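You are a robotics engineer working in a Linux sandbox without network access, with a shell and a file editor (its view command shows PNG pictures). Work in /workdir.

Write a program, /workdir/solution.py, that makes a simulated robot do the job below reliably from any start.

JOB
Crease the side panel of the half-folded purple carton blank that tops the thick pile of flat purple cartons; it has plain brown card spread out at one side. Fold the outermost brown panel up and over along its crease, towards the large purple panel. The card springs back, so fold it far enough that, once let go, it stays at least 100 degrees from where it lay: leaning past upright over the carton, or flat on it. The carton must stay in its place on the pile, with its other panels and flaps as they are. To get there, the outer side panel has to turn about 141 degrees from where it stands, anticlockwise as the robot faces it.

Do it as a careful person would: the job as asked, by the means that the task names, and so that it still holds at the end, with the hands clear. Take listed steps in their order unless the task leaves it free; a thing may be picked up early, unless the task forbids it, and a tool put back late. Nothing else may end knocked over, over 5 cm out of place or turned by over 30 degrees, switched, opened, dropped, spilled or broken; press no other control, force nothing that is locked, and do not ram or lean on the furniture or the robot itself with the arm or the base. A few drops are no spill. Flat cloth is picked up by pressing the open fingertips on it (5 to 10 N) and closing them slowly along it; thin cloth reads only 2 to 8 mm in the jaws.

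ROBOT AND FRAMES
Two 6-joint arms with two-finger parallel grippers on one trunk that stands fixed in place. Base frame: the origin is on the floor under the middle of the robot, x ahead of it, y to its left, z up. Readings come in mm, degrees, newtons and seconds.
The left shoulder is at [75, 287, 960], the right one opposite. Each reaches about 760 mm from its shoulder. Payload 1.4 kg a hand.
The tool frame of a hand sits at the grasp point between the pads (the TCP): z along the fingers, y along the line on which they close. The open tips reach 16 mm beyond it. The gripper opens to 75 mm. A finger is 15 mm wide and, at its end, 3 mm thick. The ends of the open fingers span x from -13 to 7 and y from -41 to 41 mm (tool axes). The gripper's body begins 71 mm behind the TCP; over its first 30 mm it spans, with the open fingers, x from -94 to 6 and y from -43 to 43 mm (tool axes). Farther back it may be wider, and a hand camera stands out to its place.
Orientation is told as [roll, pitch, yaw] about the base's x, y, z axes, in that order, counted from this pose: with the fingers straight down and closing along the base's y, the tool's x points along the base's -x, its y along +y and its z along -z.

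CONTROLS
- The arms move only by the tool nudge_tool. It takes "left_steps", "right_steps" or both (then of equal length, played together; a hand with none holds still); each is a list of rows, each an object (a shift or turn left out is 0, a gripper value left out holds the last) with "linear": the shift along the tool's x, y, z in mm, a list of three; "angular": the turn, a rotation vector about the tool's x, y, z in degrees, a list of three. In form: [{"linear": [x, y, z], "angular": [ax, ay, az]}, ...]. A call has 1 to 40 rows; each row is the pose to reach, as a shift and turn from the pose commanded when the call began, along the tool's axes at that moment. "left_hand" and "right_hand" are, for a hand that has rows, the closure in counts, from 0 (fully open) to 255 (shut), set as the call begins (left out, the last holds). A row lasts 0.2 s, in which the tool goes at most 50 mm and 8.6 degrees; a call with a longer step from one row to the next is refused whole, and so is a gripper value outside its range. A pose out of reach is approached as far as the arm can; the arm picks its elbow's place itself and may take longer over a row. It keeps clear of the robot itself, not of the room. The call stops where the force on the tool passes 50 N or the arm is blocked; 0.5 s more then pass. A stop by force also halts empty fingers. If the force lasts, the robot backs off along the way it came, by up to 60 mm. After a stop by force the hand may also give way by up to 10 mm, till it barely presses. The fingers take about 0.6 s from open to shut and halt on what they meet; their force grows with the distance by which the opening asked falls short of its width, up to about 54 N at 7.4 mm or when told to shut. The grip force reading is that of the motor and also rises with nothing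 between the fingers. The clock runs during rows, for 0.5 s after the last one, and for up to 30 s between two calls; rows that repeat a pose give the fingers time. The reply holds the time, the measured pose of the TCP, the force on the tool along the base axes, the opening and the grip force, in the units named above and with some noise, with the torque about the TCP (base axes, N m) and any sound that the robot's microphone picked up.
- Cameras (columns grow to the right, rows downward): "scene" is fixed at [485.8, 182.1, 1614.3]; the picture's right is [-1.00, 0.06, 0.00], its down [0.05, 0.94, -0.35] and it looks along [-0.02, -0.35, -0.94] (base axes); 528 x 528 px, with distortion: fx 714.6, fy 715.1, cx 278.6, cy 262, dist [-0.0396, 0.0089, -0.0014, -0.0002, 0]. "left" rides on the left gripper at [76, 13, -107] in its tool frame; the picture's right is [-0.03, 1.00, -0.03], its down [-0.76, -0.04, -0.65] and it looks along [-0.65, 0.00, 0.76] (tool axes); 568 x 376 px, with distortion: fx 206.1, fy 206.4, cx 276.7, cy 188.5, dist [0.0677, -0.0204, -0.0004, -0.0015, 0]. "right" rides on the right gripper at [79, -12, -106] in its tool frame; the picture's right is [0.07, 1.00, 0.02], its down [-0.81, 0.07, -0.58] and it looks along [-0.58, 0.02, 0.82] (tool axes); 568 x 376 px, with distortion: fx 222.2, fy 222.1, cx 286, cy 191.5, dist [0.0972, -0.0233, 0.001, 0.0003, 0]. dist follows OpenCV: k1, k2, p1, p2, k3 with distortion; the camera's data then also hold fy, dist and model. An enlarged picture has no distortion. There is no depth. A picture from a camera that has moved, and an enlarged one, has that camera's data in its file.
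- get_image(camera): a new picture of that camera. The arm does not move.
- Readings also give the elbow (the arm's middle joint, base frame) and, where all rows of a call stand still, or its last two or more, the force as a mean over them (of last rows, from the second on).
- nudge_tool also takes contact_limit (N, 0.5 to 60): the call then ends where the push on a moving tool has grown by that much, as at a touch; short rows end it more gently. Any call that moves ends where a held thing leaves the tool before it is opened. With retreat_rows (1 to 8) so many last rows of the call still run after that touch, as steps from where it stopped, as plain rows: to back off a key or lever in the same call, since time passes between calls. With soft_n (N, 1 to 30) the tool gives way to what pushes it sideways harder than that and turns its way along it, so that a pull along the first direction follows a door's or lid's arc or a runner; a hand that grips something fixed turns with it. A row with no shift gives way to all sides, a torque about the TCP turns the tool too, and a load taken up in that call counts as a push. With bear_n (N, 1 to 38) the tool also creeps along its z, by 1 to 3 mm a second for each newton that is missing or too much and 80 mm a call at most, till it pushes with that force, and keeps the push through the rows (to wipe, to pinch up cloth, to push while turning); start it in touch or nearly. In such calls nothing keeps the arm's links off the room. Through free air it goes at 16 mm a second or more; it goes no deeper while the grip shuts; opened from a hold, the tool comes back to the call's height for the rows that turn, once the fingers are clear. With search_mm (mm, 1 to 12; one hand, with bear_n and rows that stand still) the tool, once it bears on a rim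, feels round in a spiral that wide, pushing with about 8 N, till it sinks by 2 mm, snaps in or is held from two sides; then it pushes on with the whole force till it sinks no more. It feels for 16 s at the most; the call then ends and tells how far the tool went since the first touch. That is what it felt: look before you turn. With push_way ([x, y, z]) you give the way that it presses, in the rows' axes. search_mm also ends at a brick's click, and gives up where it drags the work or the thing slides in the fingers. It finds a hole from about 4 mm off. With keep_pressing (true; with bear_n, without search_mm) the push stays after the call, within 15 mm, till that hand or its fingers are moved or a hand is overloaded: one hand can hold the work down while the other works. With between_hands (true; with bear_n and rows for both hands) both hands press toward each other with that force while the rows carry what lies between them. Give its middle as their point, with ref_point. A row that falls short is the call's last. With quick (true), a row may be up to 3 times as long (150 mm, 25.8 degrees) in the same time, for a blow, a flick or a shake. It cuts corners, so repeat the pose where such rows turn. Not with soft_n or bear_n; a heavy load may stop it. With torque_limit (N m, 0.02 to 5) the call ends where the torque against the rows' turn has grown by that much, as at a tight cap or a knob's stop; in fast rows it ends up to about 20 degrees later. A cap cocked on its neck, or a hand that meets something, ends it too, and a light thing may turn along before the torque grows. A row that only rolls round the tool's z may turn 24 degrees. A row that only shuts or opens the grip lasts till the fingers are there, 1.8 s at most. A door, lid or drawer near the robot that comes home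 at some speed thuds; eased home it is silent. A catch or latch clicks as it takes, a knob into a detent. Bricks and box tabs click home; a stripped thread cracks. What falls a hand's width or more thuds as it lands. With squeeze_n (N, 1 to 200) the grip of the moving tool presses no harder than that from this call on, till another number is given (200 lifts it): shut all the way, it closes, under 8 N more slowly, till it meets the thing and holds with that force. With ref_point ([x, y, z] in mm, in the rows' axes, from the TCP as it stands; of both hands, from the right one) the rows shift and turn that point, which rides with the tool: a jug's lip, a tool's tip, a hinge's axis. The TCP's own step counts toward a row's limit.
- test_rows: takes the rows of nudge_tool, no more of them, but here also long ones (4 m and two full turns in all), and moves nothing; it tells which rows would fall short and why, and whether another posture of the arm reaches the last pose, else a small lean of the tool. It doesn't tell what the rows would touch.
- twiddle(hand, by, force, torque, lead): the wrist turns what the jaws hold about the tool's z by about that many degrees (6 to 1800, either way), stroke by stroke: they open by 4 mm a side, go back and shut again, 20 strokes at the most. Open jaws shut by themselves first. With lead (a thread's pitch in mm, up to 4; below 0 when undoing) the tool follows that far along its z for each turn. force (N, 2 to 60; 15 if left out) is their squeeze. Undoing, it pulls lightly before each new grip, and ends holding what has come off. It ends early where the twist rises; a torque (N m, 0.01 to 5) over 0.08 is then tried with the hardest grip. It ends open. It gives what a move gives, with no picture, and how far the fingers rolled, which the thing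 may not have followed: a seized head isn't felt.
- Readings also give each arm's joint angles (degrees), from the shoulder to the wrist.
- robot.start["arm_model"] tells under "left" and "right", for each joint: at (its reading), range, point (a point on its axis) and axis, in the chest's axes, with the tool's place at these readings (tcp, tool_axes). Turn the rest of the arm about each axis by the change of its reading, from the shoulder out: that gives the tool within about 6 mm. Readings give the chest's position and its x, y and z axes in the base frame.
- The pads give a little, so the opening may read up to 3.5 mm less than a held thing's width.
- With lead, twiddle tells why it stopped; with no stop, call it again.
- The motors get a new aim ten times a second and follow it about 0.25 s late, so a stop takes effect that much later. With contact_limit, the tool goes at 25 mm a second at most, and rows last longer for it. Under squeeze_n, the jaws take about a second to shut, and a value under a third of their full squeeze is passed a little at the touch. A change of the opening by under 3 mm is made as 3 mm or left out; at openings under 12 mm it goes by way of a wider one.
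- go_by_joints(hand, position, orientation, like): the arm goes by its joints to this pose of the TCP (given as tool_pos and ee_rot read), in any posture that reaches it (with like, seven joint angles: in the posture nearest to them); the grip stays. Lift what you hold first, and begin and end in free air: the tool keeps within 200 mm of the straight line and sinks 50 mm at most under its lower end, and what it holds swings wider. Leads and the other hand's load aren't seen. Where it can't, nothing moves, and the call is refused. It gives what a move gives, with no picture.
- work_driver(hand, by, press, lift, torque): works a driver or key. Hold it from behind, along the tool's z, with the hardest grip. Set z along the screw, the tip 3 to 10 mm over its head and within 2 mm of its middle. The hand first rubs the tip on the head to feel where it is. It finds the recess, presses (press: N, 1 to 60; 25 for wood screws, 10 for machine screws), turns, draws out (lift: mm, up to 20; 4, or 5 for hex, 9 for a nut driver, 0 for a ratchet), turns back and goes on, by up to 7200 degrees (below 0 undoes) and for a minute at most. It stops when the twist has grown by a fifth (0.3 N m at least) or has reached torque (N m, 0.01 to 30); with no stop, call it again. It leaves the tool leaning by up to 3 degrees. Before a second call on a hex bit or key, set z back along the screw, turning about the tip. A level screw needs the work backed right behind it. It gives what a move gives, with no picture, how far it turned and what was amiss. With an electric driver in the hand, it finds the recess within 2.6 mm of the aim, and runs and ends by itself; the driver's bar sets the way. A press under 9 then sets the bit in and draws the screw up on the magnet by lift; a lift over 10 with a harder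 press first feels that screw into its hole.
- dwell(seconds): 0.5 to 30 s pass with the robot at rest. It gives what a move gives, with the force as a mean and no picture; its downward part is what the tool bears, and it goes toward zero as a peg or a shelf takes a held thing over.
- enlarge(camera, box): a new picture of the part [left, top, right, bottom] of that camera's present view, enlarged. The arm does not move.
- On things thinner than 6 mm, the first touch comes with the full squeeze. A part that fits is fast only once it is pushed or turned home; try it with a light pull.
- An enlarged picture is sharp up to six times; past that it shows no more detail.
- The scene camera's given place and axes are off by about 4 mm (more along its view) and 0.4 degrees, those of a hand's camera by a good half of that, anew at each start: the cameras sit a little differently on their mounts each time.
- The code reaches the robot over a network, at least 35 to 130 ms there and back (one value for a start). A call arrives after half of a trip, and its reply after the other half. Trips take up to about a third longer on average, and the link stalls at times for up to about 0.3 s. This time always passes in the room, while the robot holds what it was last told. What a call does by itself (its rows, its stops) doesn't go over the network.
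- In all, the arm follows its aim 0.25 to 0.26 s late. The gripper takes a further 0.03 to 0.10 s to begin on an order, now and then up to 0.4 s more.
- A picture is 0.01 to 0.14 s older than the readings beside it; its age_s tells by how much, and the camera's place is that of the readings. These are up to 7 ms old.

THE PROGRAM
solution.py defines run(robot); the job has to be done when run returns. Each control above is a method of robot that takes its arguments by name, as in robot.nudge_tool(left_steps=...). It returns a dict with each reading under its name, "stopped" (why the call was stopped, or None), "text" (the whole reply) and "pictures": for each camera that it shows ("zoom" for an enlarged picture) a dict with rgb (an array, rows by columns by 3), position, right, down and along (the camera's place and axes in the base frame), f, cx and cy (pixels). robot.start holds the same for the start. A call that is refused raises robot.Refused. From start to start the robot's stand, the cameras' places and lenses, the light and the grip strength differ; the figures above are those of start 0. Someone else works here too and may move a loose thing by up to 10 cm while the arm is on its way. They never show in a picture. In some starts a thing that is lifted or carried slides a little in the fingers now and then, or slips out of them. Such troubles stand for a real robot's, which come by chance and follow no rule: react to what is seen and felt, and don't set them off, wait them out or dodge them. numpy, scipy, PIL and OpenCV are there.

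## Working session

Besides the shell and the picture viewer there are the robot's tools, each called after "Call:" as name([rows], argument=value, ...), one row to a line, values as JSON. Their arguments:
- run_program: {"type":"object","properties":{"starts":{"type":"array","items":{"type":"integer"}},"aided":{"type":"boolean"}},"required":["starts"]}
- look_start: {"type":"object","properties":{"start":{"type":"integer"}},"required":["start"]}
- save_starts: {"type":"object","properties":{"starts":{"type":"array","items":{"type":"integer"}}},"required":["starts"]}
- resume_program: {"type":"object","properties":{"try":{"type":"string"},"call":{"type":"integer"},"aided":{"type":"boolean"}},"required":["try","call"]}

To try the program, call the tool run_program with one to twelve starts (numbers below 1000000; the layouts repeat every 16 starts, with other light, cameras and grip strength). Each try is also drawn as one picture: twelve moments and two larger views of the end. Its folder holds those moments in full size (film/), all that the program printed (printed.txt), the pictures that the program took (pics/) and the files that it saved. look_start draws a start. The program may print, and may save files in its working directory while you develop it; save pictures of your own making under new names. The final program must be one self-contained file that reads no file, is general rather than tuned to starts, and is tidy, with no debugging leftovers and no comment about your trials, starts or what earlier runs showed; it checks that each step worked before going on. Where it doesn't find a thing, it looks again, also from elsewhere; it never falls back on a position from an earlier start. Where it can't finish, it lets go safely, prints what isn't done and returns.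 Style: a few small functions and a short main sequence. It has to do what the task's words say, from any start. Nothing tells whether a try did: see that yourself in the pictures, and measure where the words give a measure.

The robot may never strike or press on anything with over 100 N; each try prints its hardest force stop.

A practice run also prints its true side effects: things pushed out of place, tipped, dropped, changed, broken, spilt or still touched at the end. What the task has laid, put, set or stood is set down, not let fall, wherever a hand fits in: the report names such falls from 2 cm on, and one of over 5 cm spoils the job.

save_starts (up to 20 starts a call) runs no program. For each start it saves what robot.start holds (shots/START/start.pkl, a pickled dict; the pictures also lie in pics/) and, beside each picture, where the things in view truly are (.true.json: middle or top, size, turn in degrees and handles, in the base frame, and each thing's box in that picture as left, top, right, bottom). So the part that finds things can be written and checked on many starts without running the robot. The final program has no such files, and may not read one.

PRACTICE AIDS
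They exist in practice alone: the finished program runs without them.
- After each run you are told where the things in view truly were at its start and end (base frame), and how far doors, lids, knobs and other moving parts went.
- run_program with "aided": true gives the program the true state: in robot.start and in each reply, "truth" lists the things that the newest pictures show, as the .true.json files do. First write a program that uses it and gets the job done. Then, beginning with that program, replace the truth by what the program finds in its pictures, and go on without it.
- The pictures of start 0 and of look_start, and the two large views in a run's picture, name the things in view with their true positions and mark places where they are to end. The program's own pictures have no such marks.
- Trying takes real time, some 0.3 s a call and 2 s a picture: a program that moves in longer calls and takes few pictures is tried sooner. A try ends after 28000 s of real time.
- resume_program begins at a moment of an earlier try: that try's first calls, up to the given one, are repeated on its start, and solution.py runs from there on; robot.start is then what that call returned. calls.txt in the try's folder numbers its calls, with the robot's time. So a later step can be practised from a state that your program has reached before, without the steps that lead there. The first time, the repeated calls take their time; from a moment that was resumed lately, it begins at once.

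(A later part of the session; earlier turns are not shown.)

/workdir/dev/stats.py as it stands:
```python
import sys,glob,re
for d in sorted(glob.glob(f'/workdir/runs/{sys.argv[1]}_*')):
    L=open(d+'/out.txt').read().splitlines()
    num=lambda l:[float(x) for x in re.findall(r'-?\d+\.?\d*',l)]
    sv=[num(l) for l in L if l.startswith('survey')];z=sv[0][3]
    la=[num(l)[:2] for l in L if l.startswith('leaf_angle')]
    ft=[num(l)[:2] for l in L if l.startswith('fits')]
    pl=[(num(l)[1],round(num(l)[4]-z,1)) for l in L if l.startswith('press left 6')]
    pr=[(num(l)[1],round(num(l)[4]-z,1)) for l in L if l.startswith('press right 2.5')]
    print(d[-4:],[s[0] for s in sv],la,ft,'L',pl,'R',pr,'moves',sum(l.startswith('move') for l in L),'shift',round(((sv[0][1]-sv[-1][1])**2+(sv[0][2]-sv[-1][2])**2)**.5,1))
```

Call:
run_program(starts=[100,101,103,105,106,107,108,109,110,113,118,120])

```text
start 100: the program ran to its end; ended at 72 s after 28 calls; force stops 0; side effects: none; picture: runs/017_start100/film.png
truly, at the start (base frame, mm): outer side panel middle [661.0, -26.0, 791.0], turned to -0.5 degrees (shut 0.0, open 180.0); tuck flap middle [506.0, 230.0, 791.0], turned to -0.0 degrees (shut 0.0, open 90.0); lid panel middle [565.0, 231.0, 792.0], turned to 0.4 degrees (shut 0.0, open -90.0); outer dust flap middle [590.0, -28.0, 791.0], turned to -0.0 degrees (shut 0.0, open 90.0); carton blank middle [659.0, 138.0, 791.0], turned -89.0 degrees; glue tab middle [659.0, 108.0, 792.0], turned to -0.0 degrees (shut 0.0, open 90.0); front panel middle [658.0, 232.0, 792.0], turned to 180.0 degrees (shut 180.0, open 0.0); glued carton middle [628.0, 185.0, 790.0], turned -89.0 degrees; glued carton middle [629.0, 191.0, 787.0], turned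 -90.0 degrees; glue tub middle [686.0, -146.0, 788.0], turned -137.0 degrees; glued carton middle [631.0, 187.0, 785.0], turned -89.0 degrees; glued carton middle [632.0, 196.0, 783.0], turned -90.0 degrees; glued carton middle [633.0, 199.0, 778.0], turned -90.0 degrees; glued carton middle [636.0, 189.0, 780.0], turned -88.0 degrees; glued carton middle [637.0, 203.0, 773.0], turned -90.0 degrees; glued carton middle [641.0, 192.0, 775.0], turned -88.0 degrees
truly, at the end (base frame, mm): outer side panel middle [661.0, 44.0, 832.0], turned to 121.6 degrees (shut 0.0, open 180.0); tuck flap middle [506.0, 229.0, 792.0], turned to 0.0 degrees (shut 0.0, open 90.0); lid panel middle [565.0, 230.0, 792.0], turned to 0.1 degrees (shut 0.0, open -90.0); tuck flap middle [678.0, -454.0, 854.0], turned to 0.0 degrees (shut 0.0, open 90.0); tuck flap middle [680.0, -453.0, 853.0], turned to 0.0 degrees (shut 0.0, open 90.0); front panel middle [658.0, 231.0, 792.0], turned to 180.0 degrees (shut 180.0, open 0.0); glued carton middle [630.0, 190.0, 787.0], turned -90.0 degrees; glued carton middle [629.0, 185.0, 790.0], turned -89.0 degrees; glued carton middle [632.0, 196.0, 782.0], turned -90.0 degrees; glued carton middle [632.0, 187.0, 785.0], turned -89.0 degrees; glued carton middle [633.0, 199.0, 778.0], turned -90.0 degrees; glued carton middle [637.0, 203.0, 773.0], turned -90.0 degrees; glued carton middle [637.0, 189.0, 780.0], turned -88.0 degrees; rag middle [690.0, -284.0, 754.0], its own corners [[639.0, -268.0, 754.0], [663.0, -344.0, 754.0], [749.0, -302.0, 754.0], [721.0, -241.0, 754.0]], 100% lying open; glued carton middle [643.0, 206.0, 768.0], turned -90.0 degrees; glued carton middle [641.0, 205.0, 766.0], turned -90.0 degrees
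truly, parts that move: outer side panel turns from 0 (shut) to 180 (open) degrees: -0.5 at the start, -0.8 to 180.1 on the way, 121.6 at the end; tuck flap turns from 0 (shut) to 90 (open) degrees: -0 at the start, -0 to -0 on the way, 0 at the end; lid panel turns from 0 (shut) to -90 (open) degrees: 0.4 at the start, 0.1 to 0.4 on the way, 0.1 at the end; outer dust flap turns from 0 (shut) to 90 (open) degrees: -0 at the start, -0 to -0 on the way, -0 at the end; glue tab turns from 0 (shut) to 90 (open) degrees: -0 at the start, -0.2 to -0 on the way, -0.2 at the end; front panel turns from 180 (shut) to 0 (open) degrees: 180 at the start, 180 to 180 on the way, 180 at the end; tuck flap turns from 0 (shut) to 90 (open) degrees: -0 at the start, -0 to -0 on the way, -0 at the end; lid panel turns from 0 (shut) to -90 (open) degrees: 0.4 at the start, 0.4 to 0.4 on the way, 0.4 at the end
up 0.08
Folded: the panel stays at 120 degrees.

start 101: the program ran to its end; ended at 73 s after 29 calls; force stops 0; side effects: none; picture: runs/017_start101/film.png
truly, at the start (base frame, mm): outer side panel middle [626.0, 31.0, 804.0], turned to -0.5 degrees (shut 0.0, open 180.0); tuck flap middle [463.0, 282.0, 804.0], turned to -0.0 degrees (shut 0.0, open 90.0); lid panel middle [523.0, 285.0, 805.0], turned to 0.4 degrees (shut 0.0, open -90.0); outer dust flap middle [555.0, 27.0, 804.0], turned to -0.0 degrees (shut 0.0, open 90.0); glue tab middle [620.0, 165.0, 805.0], turned to -0.0 degrees (shut 0.0, open 90.0); carton blank middle [619.0, 195.0, 804.0], turned -87.0 degrees; glued carton middle [587.0, 241.0, 803.0], turned -87.0 degrees; glued carton middle [588.0, 247.0, 800.0], turned -88.0 degrees; front panel middle [615.0, 289.0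, 805.0], turned to 180.0 degrees (shut 180.0, open 0.0); glued carton middle [590.0, 243.0, 798.0], turned -87.0 degrees; glued carton middle [591.0, 252.0, 795.0], turned -88.0 degrees; glued carton middle [595.0, 245.0, 793.0], turned -86.0 degrees; glued carton middle [591.0, 255.0, 791.0], turned -88.0 degrees; glued carton middle [600.0, 248.0, 788.0], turned -86.0 degrees; glued carton middle [595.0, 259.0, 786.0], turned -88.0 degrees; glued carton middle [605.0, 252.0, 784.0], turned -85.0 degrees
truly, at the end (base frame, mm): outer side panel middle [623.0, 102.0, 845.0], turned to 121.6 degrees (shut 0.0, open 180.0); tuck flap middle [462.0, 282.0, 805.0], turned to 0.0 degrees (shut 0.0, open 90.0); lid panel middle [522.0, 285.0, 805.0], turned to 0.1 degrees (shut 0.0, open -90.0); front panel middle [615.0, 288.0, 805.0], turned to 180.0 degrees (shut 180.0, open 0.0); tuck flap middle [660.0, -372.0, 867.0], turned to 0.0 degrees (shut 0.0, open 90.0); tuck flap middle [661.0, -370.0, 866.0], turned to 0.0 degrees (shut 0.0, open 90.0); glued carton middle [587.0, 247.0, 800.0], turned -88.0 degrees; glued carton middle [587.0, 241.0, 803.0], turned -87.0 degrees; glued carton middle [590.0, 252.0, 795.0], turned -88.0 degrees; glued carton middle [590.0, 243.0, 798.0], turned -87.0 degrees; glued carton middle [595.0, 245.0, 793.0], turned -86.0 degrees; glued carton middle [600.0, 248.0, 788.0], turned -86.0 degrees; glued carton middle [601.0, 263.0, 781.0], turned -88.0 degrees; outer dust flap middle [551.0, 99.0, 846.0], turned to -0.0 degrees (shut 0.0, open 90.0); carton blank middle [619.0, 195.0, 804.0], turned -87.0 degrees; glued carton middle [605.0, 252.0, 784.0], turned -85.0 degrees
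truly, parts that move: outer side panel turns from 0 (shut) to 180 (open) degrees: -0.5 at the start, -0.8 to 180.1 on the way, 121.6 at the end; tuck flap turns from 0 (shut) to 90 (open) degrees: -0 at the start, -0 to -0 on the way, 0 at the end; lid panel turns from 0 (shut) to -90 (open) degrees: 0.4 at the start, 0.1 to 0.4 on the way, 0.1 at the end; outer dust flap turns from 0 (shut) to 90 (open) degrees: -0 at the start, -0 to -0 on the way, -0 at the end; glue tab turns from 0 (shut) to 90 (open) degrees: -0 at the start, -0.3 to -0 on the way, -0.3 at the end; front panel turns from 180 (shut) to 0 (open) degrees: 180 at the start, 180 to 180 on the way, 180 at the end; tuck flap turns from 0 (shut) to 90 (open) degrees: -0 at the start, -0 to -0 on the way, -0 at the end; tuck flap turns from 0 (shut) to 90 (open) degrees: 0 at the start, 0 to 0 on the way, 0 at the end
up 0.04
Folded: the panel stays at 121 degrees.

start 103: the program ran to its end; ended at 72 s after 29 calls; force stops 0; side effects: none; picture: runs/017_start103/film.png
truly, at the start (base frame, mm): outer side panel middle [645.0, -20.0, 789.0], turned to -0.5 degrees (shut 0.0, open 180.0); outer dust flap middle [574.0, -15.0, 789.0], turned to -0.0 degrees (shut 0.0, open 90.0); tuck flap middle [515.0, 249.0, 789.0], turned to -0.0 degrees (shut 0.0, open 90.0); lid panel middle [574.0, 245.0, 789.0], turned to 0.4 degrees (shut 0.0, open -90.0); glue tub middle [689.0, -147.0, 786.0], turned -120.0 degrees; tuck flap middle [622.0, -383.0, 852.0], turned to 0.0 degrees (shut 0.0, open 90.0); tuck flap middle [624.0, -382.0, 851.0], turned to 0.0 degrees (shut 0.0, open 90.0); rag middle [650.0, -280.0, 751.0], its own corners [[600.0, -259.0, 751.0], [617.0,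 -337.0, 751.0], [707.0, -303.0, 751.0], [685.0, -240.0, 751.0]], 100% lying open; outer bottom flap middle [712.0, -20.0, 789.0], turned to -0.0 degrees (shut 0.0, open 90.0); glue tab middle [656.0, 114.0, 790.0], turned to -0.0 degrees (shut 0.0, open 90.0)
truly, at the end (base frame, mm): outer side panel middle [651.0, 51.0, 830.0], turned to 121.5 degrees (shut 0.0, open 180.0); tuck flap middle [514.0, 250.0, 789.0], turned to 0.0 degrees (shut 0.0, open 90.0); tuck flap middle [622.0, -383.0, 852.0], turned to 0.0 degrees (shut 0.0, open 90.0); tuck flap middle [624.0, -382.0, 851.0], turned to 0.0 degrees (shut 0.0, open 90.0); lid panel middle [574.0, 245.0, 789.0], turned to 0.1 degrees (shut 0.0, open -90.0); lid panel middle [674.0, -412.0, 852.0], turned to 0.5 degrees (shut 0.0, open -90.0); lid panel middle [676.0, -411.0, 851.0], turned to 0.2 degrees (shut 0.0, open -90.0); outer dust flap middle [611.0, -565.0, 854.0], turned to 0.0 degrees (shut 0.0, open 90.0); outer dust flap middle [614.0, -564.0, 852.0], turned to 0.0 degrees (shut 0.0, open 90.0); rag middle [650.0, -280.0, 751.0], its own corners [[600.0, -259.0, 751.0], [617.0, -337.0, 751.0], [707.0, -303.0, 751.0], [685.0, -240.0, 751.0]], 100% lying open; front panel middle [666.0, 237.0, 790.0], turned to 180.0 degrees (shut 180.0, open 0.0); rag middle [687.0, -293.0, 754.0], its own corners [[642.0, -247.0, 752.0], [620.0, -334.0, 752.0], [772.0, -336.0, 751.0], [756.0, -235.0, 766.0]], 100% lying open; glued carton middle [632.0, 194.0, 787.0], turned -94.0 degrees; outer dust flap middle [580.0, 57.0, 831.0], turned to -0.0 degrees (shut 0.0, open 90.0); glued carton middle [634.0, 199.0, 785.0], turned -95.0 degrees; glued carton middle [637.0, 204.0, 780.0], turned -95.0 degrees
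truly, parts that move: outer side panel turns from 0 (shut) to 180 (open) degrees: -0.5 at the start, -0.9 to 180.1 on the way, 121.5 at the end; outer dust flap turns from 0 (shut) to 90 (open) degrees: -0 at the start, -0 to -0 on the way, -0 at the end; tuck flap turns from 0 (shut) to 90 (open) degrees: -0 at the start, -0 to -0 on the way, -0 at the end; lid panel turns from 0 (shut) to -90 (open) degrees: 0.4 at the start, 0.1 to 0.4 on the way, 0.1 at the end; tuck flap turns from 0 (shut) to 90 (open) degrees: 0 at the start, 0 to 0 on the way, 0 at the end; tuck flap turns from 0 (shut) to 90 (open) degrees: 0 at the start, 0 to 0 on the way, 0 at the end; outer bottom flap turns from 0 (shut) to 90 (open) degrees: -0 at the start, -0 to -0 on the way, -0 at the end; glue tab turns from 0 (shut) to 90 (open) degrees: -0 at the start, -0.3 to -0 on the way, -0.3 at the end
up 0.04
Folded: the panel stays at 121 degrees.

start 105: the program ran to its end; ended at 85 s after 35 calls; force stops 0; side effects: none; picture: runs/017_start105/film.png
truly, at the start (base frame, mm): outer side panel middle [613.0, -40.0, 804.0], turned to -0.5 degrees (shut 0.0, open 180.0); tuck flap middle [462.0, 219.0, 805.0], turned to -0.0 degrees (shut 0.0, open 90.0); outer dust flap middle [541.0, -40.0, 804.0], turned to -0.0 degrees (shut 0.0, open 90.0); lid panel middle [522.0, 219.0, 805.0], turned to 0.4 degrees (shut 0.0, open -90.0); glue tab middle [614.0, 95.0, 805.0], turned to -0.0 degrees (shut 0.0, open 90.0); carton blank middle [614.0, 124.0, 805.0], turned -90.0 degrees; glue tub middle [653.0, -157.0, 802.0], turned -97.0 degrees; glued carton middle [584.0, 172.0, 803.0], turned -90.0 degrees; glued carton middle [585.0, 178.0, 801.0], turned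 -91.0 degrees; front panel middle [615.0, 218.0, 806.0], turned to 180.0 degrees (shut 180.0, open 0.0); glued carton middle [588.0, 174.0, 798.0], turned -90.0 degrees; glued carton middle [589.0, 183.0, 796.0], turned -91.0 degrees; glued carton middle [593.0, 176.0, 794.0], turned -89.0 degrees; glued carton middle [590.0, 186.0, 791.0], turned -91.0 degrees; outer bottom flap middle [679.0, -35.0, 804.0], turned to -0.0 degrees (shut 0.0, open 90.0); glued carton middle [598.0, 178.0, 789.0], turned -89.0 degrees
truly, at the end (base frame, mm): outer side panel middle [616.0, 33.0, 846.0], turned to 121.3 degrees (shut 0.0, open 180.0); tuck flap middle [462.0, 219.0, 806.0], turned to 0.0 degrees (shut 0.0, open 90.0); lid panel middle [522.0, 220.0, 806.0], turned to 0.1 degrees (shut 0.0, open -90.0); tuck flap middle [627.0, -445.0, 868.0], turned to 0.0 degrees (shut 0.0, open 90.0); tuck flap middle [628.0, -443.0, 867.0], turned to 0.0 degrees (shut 0.0, open 90.0); rag middle [637.0, -298.0, 767.0], its own corners [[586.0, -281.0, 767.0], [609.0, -358.0, 767.0], [696.0, -317.0, 767.0], [669.0, -256.0, 767.0]], 100% lying open; lid panel middle [686.0, -435.0, 868.0], turned to 0.5 degrees (shut 0.0, open -90.0); lid panel middle [687.0, -433.0, 867.0], turned to 0.2 degrees (shut 0.0, open -90.0); front panel middle [614.0, 220.0, 805.0], turned to 180.0 degrees (shut 180.0, open 0.0); rag middle [676.0, -309.0, 770.0], its own corners [[625.0, -268.0, 768.0], [613.0, -358.0, 767.0], [765.0, -343.0, 767.0], [737.0, -244.0, 785.0]], 100% lying open; glued carton middle [585.0, 179.0, 801.0], turned -91.0 degrees; glued carton middle [584.0, 174.0, 803.0], turned -90.0 degrees; glued carton middle [588.0, 184.0, 796.0], turned -91.0 degrees; glue tub middle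 [653.0, -157.0, 802.0], turned -97.0 degrees; glued carton middle [587.0, 175.0, 799.0], turned -90.0 degrees; glued carton middle [589.0, 186.0, 791.0], turned -91.0 degrees
truly, parts that move: outer side panel turns from 0 (shut) to 180 (open) degrees: -0.5 at the start, -3 to 180.1 on the way, 121.3 at the end; tuck flap turns from 0 (shut) to 90 (open) degrees: -0 at the start, -0 to -0 on the way, 0 at the end; outer dust flap turns from 0 (shut) to 90 (open) degrees: -0 at the start, -0 to -0 on the way, 0 at the end; lid panel turns from 0 (shut) to -90 (open) degrees: 0.4 at the start, 0.1 to 0.4 on the way, 0.1 at the end; glue tab turns from 0 (shut) to 90 (open) degrees: -0 at the start, -0.2 to -0 on the way, -0.2 at the end; front panel turns from 180 (shut) to 0 (open) degrees: 180 at the start, 180 to 180 on the way, 180 at the end; outer bottom flap turns from 0 (shut) to 90 (open) degrees: -0 at the start, -0 to -0 on the way, -0 at the end; tuck flap turns from 0 (shut) to 90 (open) degrees: -0 at the start, -0 to -0 on the way, -0 at the end
up 0.04
Folded: the panel stays at 120 degrees.

start 106: the program ran to its end; ended at 75 s after 29 calls; force stops 0; side effects: none; picture: runs/017_start106/film.png
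truly, at the start (base frame, mm): outer side panel middle [650.0, -12.0, 805.0], turned to -0.5 degrees (shut 0.0, open 180.0); outer dust flap middle [578.0, -11.0, 805.0], turned to -0.0 degrees (shut 0.0, open 90.0); tuck flap middle [506.0, 251.0, 806.0], turned to -0.0 degrees (shut 0.0, open 90.0); lid panel middle [565.0, 249.0, 806.0], turned to 0.4 degrees (shut 0.0, open -90.0); glue tub middle [685.0, -146.0, 803.0], turned -50.0 degrees; tuck flap middle [646.0, -382.0, 868.0], turned to 0.0 degrees (shut 0.0, open 90.0); tuck flap middle [648.0, -381.0, 867.0], turned to 0.0 degrees (shut 0.0, open 90.0)
truly, at the end (base frame, mm): outer side panel middle [653.0, 58.0, 847.0], turned to 121.5 degrees (shut 0.0, open 180.0); tuck flap middle [506.0, 250.0, 806.0], turned to 0.0 degrees (shut 0.0, open 90.0); lid panel middle [566.0, 248.0, 806.0], turned to 0.1 degrees (shut 0.0, open -90.0); tuck flap middle [646.0, -382.0, 868.0], turned to 0.0 degrees (shut 0.0, open 90.0); tuck flap middle [648.0, -381.0, 867.0], turned to 0.0 degrees (shut 0.0, open 90.0); lid panel middle [697.0, -413.0, 869.0], turned to 0.5 degrees (shut 0.0, open -90.0); lid panel middle [699.0, -412.0, 867.0], turned to 0.2 degrees (shut 0.0, open -90.0); outer dust flap middle [628.0, -563.0, 870.0], turned to 0.0 degrees (shut 0.0, open 90.0); front panel middle [659.0, 245.0, 806.0], turned to 180.0 degrees (shut 180.0, open 0.0); rag middle [667.0, -271.0, 768.0], its own corners [[617.0, -253.0, 768.0], [637.0, -330.0, 768.0], [725.0, -292.0, 768.0], [700.0, -229.0, 768.0]], 100% lying open; glued carton middle [628.0, 205.0, 802.0], turned -92.0 degrees; glued carton middle [627.0, 200.0, 804.0], turned -91.0 degrees; glued carton middle [631.0, 210.0, 797.0], turned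 -93.0 degrees; glued carton middle [630.0, 202.0, 799.0], turned -91.0 degrees; glued carton middle [632.0, 213.0, 792.0], turned -92.0 degrees; glued carton middle [636.0, 218.0, 787.0], turned -93.0 degrees
truly, parts that move: outer side panel turns from 0 (shut) to 180 (open) degrees: -0.5 at the start, -0.8 to 180.1 on the way, 121.5 at the end; outer dust flap turns from 0 (shut) to 90 (open) degrees: -0 at the start, -0 to -0 on the way, 0 at the end; tuck flap turns from 0 (shut) to 90 (open) degrees: -0 at the start, -0 to -0 on the way, -0 at the end; lid panel turns from 0 (shut) to -90 (open) degrees: 0.4 at the start, 0.1 to 0.4 on the way, 0.1 at the end; tuck flap turns from 0 (shut) to 90 (open) degrees: 0 at the start, 0 to 0 on the way, 0 at the end; tuck flap turns from 0 (shut) to 90 (open) degrees: 0 at the start, 0 to 0 on the way, 0 at the end; tuck flap turns from 0 (shut) to 90 (open) degrees: -0 at the start, -0 to -0 on the way, 0 at the end; front panel turns from 180 (shut) to 0 (open) degrees: 180 at the start, 180 to 180 on the way, 180 at the end
up 0.04
Folded: the panel stays at 121 degrees.

start 107: the program ran to its end; ended at 75 s after 29 calls; force stops 0; side effects: none; picture: runs/017_start107/film.png
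truly, at the start (base frame, mm): outer side panel middle [682.0, -85.0, 797.0], turned to -0.5 degrees (shut 0.0, open 180.0); tuck flap middle [544.0, 181.0, 798.0], turned to -0.0 degrees (shut 0.0, open 90.0); lid panel middle [604.0, 178.0, 798.0], turned to 0.4 degrees (shut 0.0, open -90.0); outer dust flap middle [610.0, -82.0, 797.0], turned to -0.0 degrees (shut 0.0, open 90.0); carton blank middle [691.0, 79.0, 798.0], turned -93.0 degrees; front panel middle [696.0, 173.0, 799.0], turned to 180.0 degrees (shut 180.0, open 0.0); glue tab middle [689.0, 49.0, 798.0], turned to -0.0 degrees (shut 0.0, open 90.0); glued carton middle [664.0, 128.0, 796.0], turned -93.0 degrees; glued carton middle [665.0, 134.0, 794.0], turned -94.0 degrees; glued carton middle [667.0, 130.0, 791.0], turned -93.0 degrees; glued carton middle [668.0, 139.0, 789.0], turned -94.0 degrees; glued carton middle [669.0, 141.0, 784.0], turned -94.0 degrees; glued carton middle [672.0, 131.0, 787.0], turned -92.0 degrees
truly, at the end (base frame, mm): outer side panel middle [684.0, -13.0, 839.0], turned to 121.5 degrees (shut 0.0, open 180.0); tuck flap middle [541.0, 182.0, 799.0], turned to 0.0 degrees (shut 0.0, open 90.0); tuck flap middle [634.0, -506.0, 860.0], turned to 0.0 degrees (shut 0.0, open 90.0); tuck flap middle [635.0, -504.0, 859.0], turned to 0.0 degrees (shut 0.0, open 90.0); lid panel middle [601.0, 179.0, 799.0], turned to 0.1 degrees (shut 0.0, open -90.0); lid panel middle [693.0, -499.0, 861.0], turned to 0.5 degrees (shut 0.0, open -90.0); lid panel middle [694.0, -497.0, 860.0], turned to 0.2 degrees (shut 0.0, open -90.0); rag middle [692.0, -344.0, 760.0], its own corners [[642.0, -325.0, 760.0], [660.0, -403.0, 760.0], [750.0, -366.0, 760.0], [726.0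, -303.0, 760.0]], 100% lying open; glue tub middle [701.0, -215.0, 795.0], turned -120.0 degrees; front panel middle [693.0, 174.0, 798.0], turned to 180.0 degrees (shut 180.0, open 0.0); rag middle [730.0, -356.0, 763.0], its own corners [[684.0, -311.0, 761.0], [663.0, -399.0, 761.0], [816.0, -398.0, 760.0], [797.0, -296.0, 775.0]], 100% lying open; outer dust flap middle [612.0, -9.0, 839.0], turned to -0.0 degrees (shut 0.0, open 90.0)
truly, parts that move: outer side panel turns from 0 (shut) to 180 (open) degrees: -0.5 at the start, -2.7 to 180.1 on the way, 121.5 at the end; tuck flap turns from 0 (shut) to 90 (open) degrees: -0 at the start, -0 to -0 on the way, 0 at the end; lid panel turns from 0 (shut) to -90 (open) degrees: 0.4 at the start, 0.1 to 0.4 on the way, 0.1 at the end; outer dust flap turns from 0 (shut) to 90 (open) degrees: -0 at the start, -0.1 to -0 on the way, -0 at the end; front panel turns from 180 (shut) to 0 (open) degrees: 180 at the start, 180 to 180.1 on the way, 180 at the end; glue tab turns from 0 (shut) to 90 (open) degrees: -0 at the start, -0.3 to -0 on the way, -0.3 at the end; tuck flap turns from 0 (shut) to 90 (open) degrees: -0 at the start, -0 to -0 on the way, -0 at the end; tuck flap turns from 0 (shut) to 90 (open) degrees: 0 at the start, 0 to 0 on the way, 0 at the end
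up 0.06
Folded: the panel stays at 120 degrees.

start 108: the program ran to its end; ended at 72 s after 29 calls; force stops 0; side effects: none; picture: runs/017_start108/film.png
truly, at the start (base frame, mm): outer side panel middle [648.0, -46.0, 797.0], turned to -0.5 degrees (shut 0.0, open 180.0); tuck flap middle [526.0, 227.0, 798.0], turned to -0.0 degrees (shut 0.0, open 90.0); lid panel middle [585.0, 221.0, 798.0], turned to 0.4 degrees (shut 0.0, open -90.0); outer dust flap middle [577.0, -39.0, 797.0], turned to -0.0 degrees (shut 0.0, open 90.0); glue tab middle [663.0, 88.0, 798.0], turned to -0.0 degrees (shut 0.0, open 90.0); carton blank middle [666.0, 117.0, 798.0], turned -96.0 degrees; glued carton middle [642.0, 168.0, 796.0], turned -96.0 degrees; glued carton middle [643.0, 173.0, 794.0], turned -97.0 degrees; front panel middle [677.0, 210.0, 798.0], turned to 180.0 degrees (shut 180.0, open 0.0); glued carton middle [636.0, 177.0, 763.0], turned -134.0 degrees; glued carton middle [645.0, 169.0, 791.0], turned -96.0 degrees; glued carton middle [639.0, 186.0, 761.0], turned -137.0 degrees; glued carton middle [647.0, 178.0, 789.0], turned -97.0 degrees; glued carton middle [650.0, 170.0, 787.0], turned -95.0 degrees; glued carton middle [648.0, 181.0, 784.0], turned -97.0 degrees; glued carton middle [653.0, 184.0, 779.0], turned -97.0 degrees
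truly, at the end (base frame, mm): outer side panel middle [656.0, 25.0, 838.0], turned to 121.4 degrees (shut 0.0, open 180.0); tuck flap middle [525.0, 228.0, 799.0], turned to 0.0 degrees (shut 0.0, open 90.0); tuck flap middle [626.0, -426.0, 860.0], turned to 0.0 degrees (shut 0.0, open 90.0); tuck flap middle [627.0, -424.0, 859.0], turned to 0.0 degrees (shut 0.0, open 90.0); lid panel middle [585.0, 222.0, 798.0], turned to 0.1 degrees (shut 0.0, open -90.0); lid panel middle [686.0, -425.0, 861.0], turned to 0.5 degrees (shut 0.0, open -90.0); lid panel middle [687.0, -423.0, 860.0], turned to 0.2 degrees (shut 0.0, open -90.0); rag middle [644.0, -306.0, 760.0], its own corners [[596.0, -283.0, 760.0], [609.0, -362.0, 760.0], [700.0, -331.0, 760.0], [680.0, -266.0, 760.0]], 100% lying open; rag middle [681.0, -320.0, 763.0], its own corners [[638.0, -272.0, 761.0], [612.0, -359.0, 761.0], [765.0, -367.0, 760.0], [752.0, -264.0, 775.0]], 100% lying open; front panel middle [677.0, 211.0, 798.0], turned to 180.0 degrees (shut 180.0, open 0.0); glued carton middle [642.0, 168.0, 796.0], turned -96.0 degrees; glued carton middle [643.0, 174.0, 794.0], turned -97.0 degrees; outer dust flap middle [585.0, 33.0, 839.0], turned to -0.3 degrees (shut 0.0, open 90.0); glue tub middle [700.0, -147.0, 795.0], turned -50.0 degrees; glued carton middle [647.0, 178.0, 789.0], turned -97.0 degrees; glued carton middle [645.0, 170.0, 791.0], turned -96.0 degrees
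truly, parts that move: outer side panel turns from 0 (shut) to 180 (open) degrees: -0.5 at the start, -0.8 to 180.1 on the way, 121.4 at the end; tuck flap turns from 0 (shut) to 90 (open) degrees: -0 at the start, -0 to -0 on the way, 0 at the end; lid panel turns from 0 (shut) to -90 (open) degrees: 0.4 at the start, 0.1 to 0.4 on the way, 0.1 at the end; outer dust flap turns from 0 (shut) to 90 (open) degrees: -0 at the start, -0.3 to -0 on the way, -0.3 at the end; glue tab turns from 0 (shut) to 90 (open) degrees: -0 at the start, -0.3 to -0 on the way, -0.3 at the end; front panel turns from 180 (shut) to 0 (open) degrees: 180 at the start, 180 to 180.1 on the way, 180 at the end; tuck flap turns from 0 (shut) to 90 (open) degrees: -0 at the start, -0 to -0 on the way, -0 at the end; tuck flap turns from 0 (shut) to 90 (open) degrees: 0 at the start, 0 to 0 on the way, 0 at the end
up 0.04
Folded: the panel stays at 119 degrees.

start 109: the program ran to its end; ended at 72 s after 28 calls; force stops 0; side effects: none; picture: runs/017_start109/film.png
truly, at the start (base frame, mm): outer side panel middle [690.0, -31.0, 797.0], turned to -0.5 degrees (shut 0.0, open 180.0); tuck flap middle [543.0, 230.0, 798.0], turned to -0.0 degrees (shut 0.0, open 90.0); lid panel middle [602.0, 229.0, 798.0], turned to 0.4 degrees (shut 0.0, open -90.0); tuck flap middle [634.0, -441.0, 860.0], turned to 0.0 degrees (shut 0.0, open 90.0); tuck flap middle [635.0, -439.0, 859.0], turned to 0.0 degrees (shut 0.0, open 90.0); outer dust flap middle [618.0, -30.0, 797.0], turned to -0.0 degrees (shut 0.0, open 90.0); carton blank middle [693.0, 133.0, 797.0], turned -91.0 degrees; glued carton middle [638.0, 152.0, 760.0], turned -114.0 degrees; glued carton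 middle [639.0, 143.0, 763.0], turned -111.0 degrees; glue tab middle [692.0, 104.0, 798.0], turned to -0.0 degrees (shut 0.0, open 90.0); front panel middle [695.0, 227.0, 798.0], turned to 180.0 degrees (shut 180.0, open 0.0); glued carton middle [664.0, 182.0, 796.0], turned -91.0 degrees; glued carton middle [665.0, 187.0, 794.0], turned -92.0 degrees; glued carton middle [667.0, 183.0, 791.0], turned -91.0 degrees
truly, at the end (base frame, mm): outer side panel middle [690.0, 41.0, 839.0], turned to 121.5 degrees (shut 0.0, open 180.0); tuck flap middle [541.0, 230.0, 798.0], turned to 0.0 degrees (shut 0.0, open 90.0); tuck flap middle [634.0, -441.0, 860.0], turned to 0.0 degrees (shut 0.0, open 90.0); tuck flap middle [635.0, -439.0, 859.0], turned to 0.0 degrees (shut 0.0, open 90.0); lid panel middle [601.0, 230.0, 798.0], turned to 0.1 degrees (shut 0.0, open -90.0); lid panel middle [693.0, -449.0, 861.0], turned to 0.5 degrees (shut 0.0, open -90.0); lid panel middle [694.0, -447.0, 859.0], turned to 0.2 degrees (shut 0.0, open -90.0); front panel middle [693.0, 228.0, 798.0], turned to 180.0 degrees (shut 180.0, open 0.0); rag middle [710.0, -289.0, 760.0], its own corners [[659.0, -272.0, 760.0], [680.0, -349.0, 760.0], [768.0, -309.0, 760.0], [742.0, -247.0, 760.0]], 100% lying open; glued carton middle [663.0, 182.0, 796.0], turned -91.0 degrees; glued carton middle [664.0, 188.0, 794.0], turned -92.0 degrees; glued carton middle [667.0, 193.0, 789.0], turned -92.0 degrees
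truly, parts that move: outer side panel turns from 0 (shut) to 180 (open) degrees: -0.5 at the start, -0.8 to 180.1 on the way, 121.5 at the end; tuck flap turns from 0 (shut) to 90 (open) degrees: -0 at the start, -0 to -0 on the way, -0 at the end; lid panel turns from 0 (shut) to -90 (open) degrees: 0.4 at the start, 0.1 to 0.4 on the way, 0.1 at the end; tuck flap turns from 0 (shut) to 90 (open) degrees: 0 at the start, 0 to 0 on the way, 0 at the end; tuck flap turns from 0 (shut) to 90 (open) degrees: 0 at the start, 0 to 0 on the way, 0 at the end; outer dust flap turns from 0 (shut) to 90 (open) degrees: -0 at the start, -0 to -0 on the way, -0 at the end; glue tab turns from 0 (shut) to 90 (open) degrees: -0 at the start, -0.2 to -0 on the way, -0.2 at the end; front panel turns from 180 (shut) to 0 (open) degrees: 180 at the start, 180 to 180 on the way, 180 at the end
up 0.02
Folded: the panel stays at 119 degrees.

start 110: the program ran to its end; ended at 72 s after 29 calls; force stops 0; side effects: none; picture: runs/017_start110/film.png
truly, at the start (base frame, mm): outer side panel middle [652.0, 34.0, 799.0], turned to -0.5 degrees (shut 0.0, open 180.0); tuck flap middle [499.0, 292.0, 800.0], turned to -0.0 degrees (shut 0.0, open 90.0); outer dust flap middle [580.0, 34.0, 799.0], turned to -0.0 degrees (shut 0.0, open 90.0); lid panel middle [559.0, 293.0, 800.0], turned to 0.4 degrees (shut 0.0, open -90.0); glue tab middle [652.0, 169.0, 800.0], turned to -0.0 degrees (shut 0.0, open 90.0); carton blank middle [652.0, 198.0, 800.0], turned -90.0 degrees; glue tub middle [673.0, -59.0, 797.0], turned -62.0 degrees; glued carton middle [622.0, 246.0, 798.0], turned -90.0 degrees; glued carton middle [623.0, 252.0, 796.0], turned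 -91.0 degrees; glued carton middle [625.0, 248.0, 793.0], turned -89.0 degrees; front panel middle [652.0, 292.0, 801.0], turned to 180.0 degrees (shut 180.0, open 0.0); glued carton middle [626.0, 257.0, 791.0], turned -91.0 degrees; glued carton middle [630.0, 250.0, 789.0], turned -89.0 degrees; glued carton middle [627.0, 260.0, 786.0], turned -91.0 degrees; rag middle [677.0, -224.0, 762.0], its own corners [[626.0, -207.0, 762.0], [648.0, -284.0, 762.0], [735.0, -243.0, 762.0], [708.0, -181.0, 762.0]], 100% lying open; glued carton middle [635.0, 253.0, 784.0], turned -89.0 degrees
truly, at the end (base frame, mm): outer side panel middle [653.0, 105.0, 841.0], turned to 121.5 degrees (shut 0.0, open 180.0); tuck flap middle [501.0, 292.0, 800.0], turned to 0.0 degrees (shut 0.0, open 90.0); lid panel middle [560.0, 292.0, 800.0], turned to 0.1 degrees (shut 0.0, open -90.0); tuck flap middle [636.0, -435.0, 863.0], turned to 0.0 degrees (shut 0.0, open 90.0); tuck flap middle [637.0, -433.0, 861.0], turned to 0.0 degrees (shut 0.0, open 90.0); front panel middle [653.0, 292.0, 800.0], turned to 180.0 degrees (shut 180.0, open 0.0); glued carton middle [623.0, 246.0, 798.0], turned -90.0 degrees; glued carton middle [624.0, 252.0, 796.0], turned -91.0 degrees; lid panel middle [695.0, -426.0, 863.0], turned to 0.5 degrees (shut 0.0, open -90.0); lid panel middle [696.0, -424.0, 862.0], turned to 0.2 degrees (shut 0.0, open -90.0); outer dust flap middle [581.0, 105.0, 842.0], turned to -0.0 degrees (shut 0.0, open 90.0); glued carton middle [626.0, 248.0, 793.0], turned -89.0 degrees; glued carton middle [627.0, 260.0, 786.0], turned -90.0 degrees; glued carton middle [631.0, 250.0, 789.0], turned -89.0 degrees; glued carton middle [636.0, 252.0, 784.0], turned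 -88.0 degrees; carton blank middle [653.0, 198.0, 800.0], turned -90.0 degrees
truly, parts that move: outer side panel turns from 0 (shut) to 180 (open) degrees: -0.5 at the start, -0.8 to 180.1 on the way, 121.5 at the end; tuck flap turns from 0 (shut) to 90 (open) degrees: -0 at the start, -0 to -0 on the way, 0 at the end; outer dust flap turns from 0 (shut) to 90 (open) degrees: -0 at the start, -0 to -0 on the way, -0 at the end; lid panel turns from 0 (shut) to -90 (open) degrees: 0.4 at the start, 0.1 to 0.4 on the way, 0.1 at the end; glue tab turns from 0 (shut) to 90 (open) degrees: -0 at the start, -0.2 to -0 on the way, -0.2 at the end; front panel turns from 180 (shut) to 0 (open) degrees: 180 at the start, 180 to 180 on the way, 180 at the end; tuck flap turns from 0 (shut) to 90 (open) degrees: -0 at the start, -0 to -0 on the way, -0 at the end; lid panel turns from 0 (shut) to -90 (open) degrees: 0.4 at the start, 0.4 to 0.4 on the way, 0.4 at the end
up 0.05
Folded: the panel stays at 120 degrees.

start 113: the program ran to its end; ended at 77 s after 31 calls; force stops 0; side effects: none; picture: runs/017_start113/film.png
truly, at the start (base frame, mm): outer side panel middle [700.0, 46.0, 807.0], turned to -0.5 degrees (shut 0.0, open 180.0); tuck flap middle [538.0, 298.0, 808.0], turned to -0.0 degrees (shut 0.0, open 90.0); lid panel middle [598.0, 301.0, 809.0], turned to 0.4 degrees (shut 0.0, open -90.0); outer dust flap middle [629.0, 43.0, 807.0], turned to -0.0 degrees (shut 0.0, open 90.0)
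truly, at the end (base frame, mm): outer side panel middle [698.0, 117.0, 849.0], turned to 121.5 degrees (shut 0.0, open 180.0); tuck flap middle [538.0, 298.0, 809.0], turned to 0.0 degrees (shut 0.0, open 90.0); lid panel middle [598.0, 301.0, 809.0], turned to 0.1 degrees (shut 0.0, open -90.0); front panel middle [691.0, 304.0, 809.0], turned to 180.0 degrees (shut 180.0, open 0.0); outer dust flap middle [626.0, 115.0, 850.0], turned to -0.0 degrees (shut 0.0, open 90.0); glued carton middle [662.0, 257.0, 806.0], turned -88.0 degrees; glued carton middle [663.0, 262.0, 804.0], turned -88.0 degrees; glued carton middle [666.0, 268.0, 799.0], turned -89.0 degrees; glued carton middle [643.0, 266.0, 771.0], turned -125.0 degrees; glued carton middle [665.0, 259.0, 802.0], turned -87.0 degrees; glued carton middle [643.0, 256.0, 773.0], turned -121.0 degrees; glued carton middle [667.0, 271.0, 795.0], turned -88.0 degrees; tuck flap middle [740.0, -419.0, 870.0], turned to 0.0 degrees (shut 0.0, open 90.0); tuck flap middle [740.0, -421.0, 871.0], turned to 0.0 degrees (shut 0.0, open 90.0); glued carton middle [670.0, 261.0, 797.0], turned -87.0 degrees; carton blank middle [694.0, 210.0, 808.0], turned -88.0 degrees
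truly, parts that move: outer side panel turns from 0 (shut) to 180 (open) degrees: -0.5 at the start, -0.9 to 180.1 on the way, 121.5 at the end; tuck flap turns from 0 (shut) to 90 (open) degrees: -0 at the start, -0 to -0 on the way, 0 at the end; lid panel turns from 0 (shut) to -90 (open) degrees: 0.4 at the start, 0.1 to 0.4 on the way, 0.1 at the end; outer dust flap turns from 0 (shut) to 90 (open) degrees: -0 at the start, -0 to -0 on the way, -0 at the end; front panel turns from 180 (shut) to 0 (open) degrees: 180 at the start, 180 to 180 on the way, 180 at the end; tuck flap turns from 0 (shut) to 90 (open) degrees: -0 at the start, -0 to -0 on the way, -0 at the end; tuck flap turns from 0 (shut) to 90 (open) degrees: 0 at the start, 0 to 0 on the way, 0 at the end; tuck flap turns from 0 (shut) to 90 (open) degrees: 0 at the start, 0 to 0 on the way, 0 at the end
up 0.04
Folded: the panel stays at 121 degrees.

start 118: the program ran to its end; ended at 73 s after 29 calls; force stops 0; side effects: none; picture: runs/017_start118/film.png
truly, at the start (base frame, mm): outer side panel middle [635.0, -97.0, 798.0], turned to -0.5 degrees (shut 0.0, open 180.0); tuck flap middle [524.0, 181.0, 798.0], turned to -0.0 degrees (shut 0.0, open 90.0); outer dust flap middle [564.0, -87.0, 798.0], turned to -0.0 degrees (shut 0.0, open 90.0); lid panel middle [583.0, 172.0, 799.0], turned to 0.4 degrees (shut 0.0, open -90.0); glue tab middle [656.0, 36.0, 799.0], turned to -0.0 degrees (shut 0.0, open 90.0); carton blank middle [660.0, 65.0, 798.0], turned -99.0 degrees; rag middle [622.0, -356.0, 760.0], its own corners [[574.0, -332.0, 760.0], [584.0, -411.0, 760.0], [677.0, -384.0, 760.0], [659.0, -319.0, 760.0]], 100% lying open
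truly, at the end (base frame, mm): outer side panel middle [647.0, -26.0, 839.0], turned to 121.6 degrees (shut 0.0, open 180.0); tuck flap middle [524.0, 181.0, 799.0], turned to 0.0 degrees (shut 0.0, open 90.0); tuck flap middle [594.0, -521.0, 861.0], turned to 0.0 degrees (shut 0.0, open 90.0); tuck flap middle [595.0, -520.0, 860.0], turned to 0.0 degrees (shut 0.0, open 90.0); rag middle [622.0, -356.0, 760.0], its own corners [[574.0, -332.0, 760.0], [584.0, -411.0, 760.0], [677.0, -384.0, 760.0], [659.0, -319.0, 760.0]], 100% lying open; lid panel middle [583.0, 173.0, 799.0], turned to 0.1 degrees (shut 0.0, open -90.0); lid panel middle [650.0, -542.0, 861.0], turned to 0.5 degrees (shut 0.0, open -90.0); rag middle [658.0, -372.0, 764.0], its own corners [[615.0, -323.0, 761.0], [588.0, -410.0, 761.0], [740.0, -420.0, 760.0], [730.0, -318.0, 777.0]], 100% lying open; outer dust flap middle [576.0, -15.0, 840.0], turned to 0.0 degrees (shut 0.0, open 90.0); glue tub middle [695.0, -193.0, 795.0], turned -130.0 degrees; front panel middle [674.0, 158.0, 799.0], turned to 180.0 degrees (shut 180.0, open 0.0)
truly, parts that move: outer side panel turns from 0 (shut) to 180 (open) degrees: -0.5 at the start, -0.8 to 180.1 on the way, 121.6 at the end; tuck flap turns from 0 (shut) to 90 (open) degrees: -0 at the start, -0 to -0 on the way, 0 at the end; outer dust flap turns from 0 (shut) to 90 (open) degrees: -0 at the start, -0 to -0 on the way, 0 at the end; lid panel turns from 0 (shut) to -90 (open) degrees: 0.4 at the start, 0.1 to 0.4 on the way, 0.1 at the end; glue tab turns from 0 (shut) to 90 (open) degrees: -0 at the start, -0.2 to -0 on the way, -0.2 at the end; front panel turns from 180 (shut) to 0 (open) degrees: 180 at the start, 180 to 180 on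 the way, 180 at the end; tuck flap turns from 0 (shut) to 90 (open) degrees: 0 at the start, 0 to 0 on the way, 0 at the end; tuck flap turns from 0 (shut) to 90 (open) degrees: 0 at the start, 0 to 0 on the way, 0 at the end
up 0.05
Folded: the panel stays at 120 degrees.

start 120: the program ran to its end; ended at 72 s after 29 calls; force stops 0; side effects: none; picture: runs/017_start120/film.png
truly, at the start (base frame, mm): outer side panel middle [607.0, 1.0, 799.0], turned to -0.5 degrees (shut 0.0, open 180.0); tuck flap middle [463.0, 264.0, 800.0], turned to -0.0 degrees (shut 0.0, open 90.0); tuck flap middle [555.0, -431.0, 862.0], turned to 0.0 degrees (shut 0.0, open 90.0); lid panel middle [523.0, 262.0, 800.0], turned to 0.4 degrees (shut 0.0, open -90.0); tuck flap middle [556.0, -429.0, 861.0], turned to 0.0 degrees (shut 0.0, open 90.0); outer dust flap middle [535.0, 2.0, 799.0], turned to -0.0 degrees (shut 0.0, open 90.0); lid panel middle [614.0, -439.0, 863.0], turned to 0.5 degrees (shut 0.0, open -90.0); lid panel middle [615.0, -437.0, 861.0], turned to 0.2 degrees (shut 0.0, open -90.0); carton blank middle [612.0, 165.0, 800.0], turned -92.0 degrees; glue tab middle [611.0, 135.0, 800.0], turned to -0.0 degrees (shut 0.0, open 90.0); glued carton middle [584.0, 213.0, 798.0], turned -92.0 degrees; front panel middle [615.0, 259.0, 800.0], turned to 180.0 degrees (shut 180.0, open 0.0); glued carton middle [585.0, 219.0, 796.0], turned -93.0 degrees; glued carton middle [587.0, 215.0, 793.0], turned -91.0 degrees; glued carton middle [588.0, 224.0, 791.0], turned -93.0 degrees; outer dust flap middle [611.0, -604.0, 864.0], turned to 0.0 degrees (shut 0.0, open 90.0)
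truly, at the end (base frame, mm): outer side panel middle [610.0, 72.0, 841.0], turned to 121.4 degrees (shut 0.0, open 180.0); tuck flap middle [464.0, 264.0, 800.0], turned to 0.0 degrees (shut 0.0, open 90.0); tuck flap middle [555.0, -431.0, 862.0], turned to 0.0 degrees (shut 0.0, open 90.0); tuck flap middle [556.0, -429.0, 861.0], turned to 0.0 degrees (shut 0.0, open 90.0); lid panel middle [524.0, 262.0, 800.0], turned to 0.1 degrees (shut 0.0, open -90.0); lid panel middle [614.0, -439.0, 863.0], turned to 0.5 degrees (shut 0.0, open -90.0); lid panel middle [615.0, -437.0, 861.0], turned to 0.2 degrees (shut 0.0, open -90.0); front panel middle [616.0, 259.0, 800.0], turned to 180.0 degrees (shut 180.0, open 0.0); glued carton middle [585.0, 214.0, 798.0], turned -92.0 degrees; glued carton middle [585.0, 219.0, 796.0], turned -92.0 degrees; rag middle [623.0, -258.0, 762.0], its own corners [[573.0, -240.0, 762.0], [592.0, -317.0, 762.0], [681.0, -279.0, 762.0], [656.0, -216.0, 762.0]], 100% lying open; glued carton middle [589.0, 224.0, 791.0], turned -93.0 degrees; glued carton middle [587.0, 215.0, 793.0], turned -91.0 degrees; glued carton middle [590.0, 227.0, 786.0], turned -92.0 degrees; glued carton middle [592.0, 217.0, 789.0], turned -91.0 degrees; outer dust flap middle [538.0, 74.0, 841.0], turned to -0.0 degrees (shut 0.0, open 90.0)
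truly, parts that move: outer side panel turns from 0 (shut) to 180 (open) degrees: -0.5 at the start, -0.8 to 180.1 on the way, 121.4 at the end; tuck flap turns from 0 (shut) to 90 (open) degrees: -0 at the start, -0 to -0 on the way, 0 at the end; tuck flap turns from 0 (shut) to 90 (open) degrees: 0 at the start, 0 to 0 on the way, 0 at the end; lid panel turns from 0 (shut) to -90 (open) degrees: 0.4 at the start, 0.4 to 0.4 on the way, 0.4 at the end; tuck flap turns from 0 (shut) to 90 (open) degrees: 0 at the start, 0 to 0 on the way, 0 at the end; outer dust flap turns from 0 (shut) to 90 (open) degrees: -0 at the start, -0 to -0 on the way, -0 at the end; lid panel turns from 0 (shut) to -90 (open) degrees: 0.5 at the start, 0.5 to 0.5 on the way, 0.5 at the end; lid panel turns from 0 (shut) to -90 (open) degrees: 0.2 at the start, 0.2 to 0.2 on the way, 0.2 at the end
up 0.04
Folded: the panel stays at 120 degrees.
```

```bash
cd /workdir && python3 dev/stats.py 017; for s in 105 107; do grep -E "right|survey|leaf_angle" runs/017_start$s/out.txt | grep -v take_pic | sed 's/\[\] .*//' | head -16; echo; done
```

```text
t100 [1.0, 1.0] [[0.0, 0.9], [120.0, 0.86]] [[0.98, 0.0], [0.9, -3.0]] L [(15.0, 1.0), (0.5, 0.5)] R [(9.2, 0.6), (0.5, 0.1)] moves 16 shift 0.5
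t101 [1.0, 1.0] [[0.0, 0.93], [121.0, 0.9]] [[0.97, 0.0], [0.9, 0.0]] L [(15.4, 1.9), (0.8, 1.1)] R [(9.5, 0.7), (0.5, 0.2)] moves 17 shift 0.6
t103 [1.0, 1.0] [[1.0, 0.9], [121.0, 0.8]] [[0.97, 0.0], [0.91, 0.0]] L [(18.3, -1.8), (0.8, -2.7)] R [(6.9, 2.4), (0.4, 2.0)] moves 17 shift 0.3
t105 [1.0, 1.0] [[0.0, 0.94], [120.0, 0.92]] [[0.98, 0.0], [0.91, 0.0]] L [(14.1, 1.9), (0.6, 1.3)] R [(9.7, -2.2), (0.4, -2.6)] moves 23 shift 2.7
t106 [1.0, 1.0] [[0.0, 0.9], [121.0, 0.88]] [[0.97, 0.0], [0.91, 0.0]] L [(5.3, 3.9), (0.8, 3.1)] R [(10.3, -1.0), (1.1, -2.1)] moves 17 shift 1.6
t107 [1.0, 1.0] [[0.0, 0.94], [120.0, 0.88]] [[0.97, 0.0], [0.91, 0.0]] L [(4.4, 5.4), (0.2, 5.2)] R [(10.4, 1.4), (0.5, 0.9)] moves 17 shift 2.5
t108 [1.0, 0.99] [[1.0, 0.88], [119.0, 0.83]] [[1.0, 0.0], [0.94, 0.0]] L [(12.2, -0.9), (0.5, -1.4)] R [(9.0, 2.2), (0.1, 2.1)] moves 17 shift 0.9
t109 [1.0, 1.0] [[0.0, 0.91], [119.0, 0.83]] [[0.98, 0.0], [0.9, 0.0]] L [(10.5, 1.1), (0.9, 0.2)] R [(6.9, 2.7), (0.5, 2.2)] moves 16 shift 0.7
t110 [1.0, 1.0] [[1.0, 0.93], [120.0, 0.91]] [[0.98, 0.0], [0.93, 0.0]] L [(11.4, 3.6), (0.4, 3.2)] R [(4.8, 1.4), (0.4, 1.0)] moves 17 shift 2.1
t113 [1.0, 1.0] [[1.0, 0.89], [121.0, 0.88]] [[1.0, 0.0], [0.88, -3.0]] L [(14.6, -2.6), (0.8, -3.4)] R [(7.3, 0.5), (0.1, 0.4)] moves 19 shift 0.7
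t118 [1.0, 1.0] [[1.0, 0.94], [120.0, 0.92]] [[1.0, 0.0], [0.87, 0.0]] L [(15.8, -2.0), (0.6, -2.6)] R [(5.3, 2.4), (0.4, 2.0)] moves 17 shift 0.6
t120 [1.0, 1.0] [[1.0, 0.94], [120.0, 0.92]] [[0.98, 0.0], [0.9, 0.0]] L [(12.3, 3.8), (0.9, 2.9)] R [(5.9, 4.5), (0.4, 4.1)] moves 17 shift 2.2
move right t=5.6 miss [-0.3 -0.1  0.4] [-0.3  0.6 -0.1] F [3.3, -0.5, 2.5] 
survey agree 1.00 [559.6   4.4 806.9]
leaf_angle 0 0.94 (0.3s)
move right t=29.0 miss [-0.9 -1.4  2. ] [ 0.1 -0.2 -0. ] F [-2.7, -2.5, 2.4] 
sight right angle 0 error [-18.5  -0.9  13.1] [ 1.  -3.8  0.1] (1.1s)
move right t=32.0 miss [-2.1 -0.6 -0.7] [-0.   0.6  0. ] F [0.2, 0.3, 1.7] 
move right t=34.4 miss [1.  1.2 0.2] [ 0.2 -0.2 -0. ] F [-1.8, 0.1, 2.2] 
move right t=36.6 miss [-0.6 -8.  -5.6] [-0.7  0.4 -0.8] F [-3.6, -2.8, 1.7] 
move right t=38.6 miss [-0.3 -6.7 -6. ] [-1.   0.7 -1.3] F [-1.6, -2.5, -2.2] 
move right t=40.0 miss [ 0.  -5.7 -5.2] [-0.7  0.6 -1.1] F [0.3, -3.4, -2.2] 
move right t=42.2 miss [ 0.7 -4.6 -1.4] [-0.5  0.3 -1. ] F [-1.3, -3.3, -0.9] 
move right t=48.0 miss [-1.9 12.6  7.4] [ 1.4 -1.   1.2] F [-4.5, -3.2, 1.3] 
move right t=52.5 miss [ 6.7  3.6 12.4] [ 1.3 -2.  -0. ] F [-4.1, -3.3, 2.1] 
move right t=54.9 miss [-3.2  3.8 -0.6] [0.1 0.2 1.7] F [-0.2, -0.2, 2.3] 
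move right t=57.1 miss [-0.2 -1.4 -1.2] [-0.1  0.5  0.3] F [0.0, 0.7, -2.0] 
press right 2.5 sank 9.7 at [573.3  48.2 804.7] F [-2.5, -1.8, 2.7] (0.0s)

move right t=5.5 miss [-0.4  1.  -0.6] [-0.1  0.7 -0.1] F [1.0, 0.5, 1.0] 
survey agree 1.00 [636.9 -34.2 798. ]
leaf_angle 0 0.94 (0.3s)
move right t=25.2 miss [-1.2 -2.7  0.8] [-0.2  0.1 -0.1] F [-6.7, -4.0, 1.9] 
sight right angle 0 error [-1.7  0.2  1.4] [-0.6 -0.3  0. ] (1.0s)
move right t=28.3 miss [0.2 0.2 0.5] [ 0.1 -0.4 -0.1] F [0.2, 0.9, 3.4] 
move right t=30.8 miss [-1. -1. -0.] [-0.1  0.2 -0.4] F [-3.9, 0.0, 3.8] 
move right t=33.3 miss [-0.5 -5.2 -2.2] [-0.6  0.3 -0.8] F [-5.1, -3.8, 2.1] 
move right t=34.5 miss [ 1.2  0.1 -0.4] [-0.2 -0.   0. ] F [-5.0, -2.8, 1.0] 
move right t=40.0 miss [ 0.   2.5 -2.9] [0.5 0.2 0.5] F [-5.0, -2.7, 0.9] 
move right t=43.9 miss [ 2.2  1.5 10.9] [ 0.6 -1.   0.3] F [-3.9, -2.6, 1.9] 
move right t=45.7 miss [0.9 2.  3. ] [ 0.3 -0.6  0.2] F [-4.1, -1.6, 2.2] 
press right 2.5 sank 10.4 at [656.2  13.5 799.4] F [0.0, -0.3, 0.7] (0.0s)
press right 2.5 sank 0.5 at [656.1  13.1 798.9] F [0.8, -0.4, 2.6] (0.0s)
press right 0 sank -2.6 at [658.1  12.5 801.5] F [5.6, 2.4, -1.3] (0.0s)
move right t=57.4 miss [-0.1 -1.  -4.4] [-0.2  0.4  0.5] F [7.3, 4.1, -2.9] 
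```

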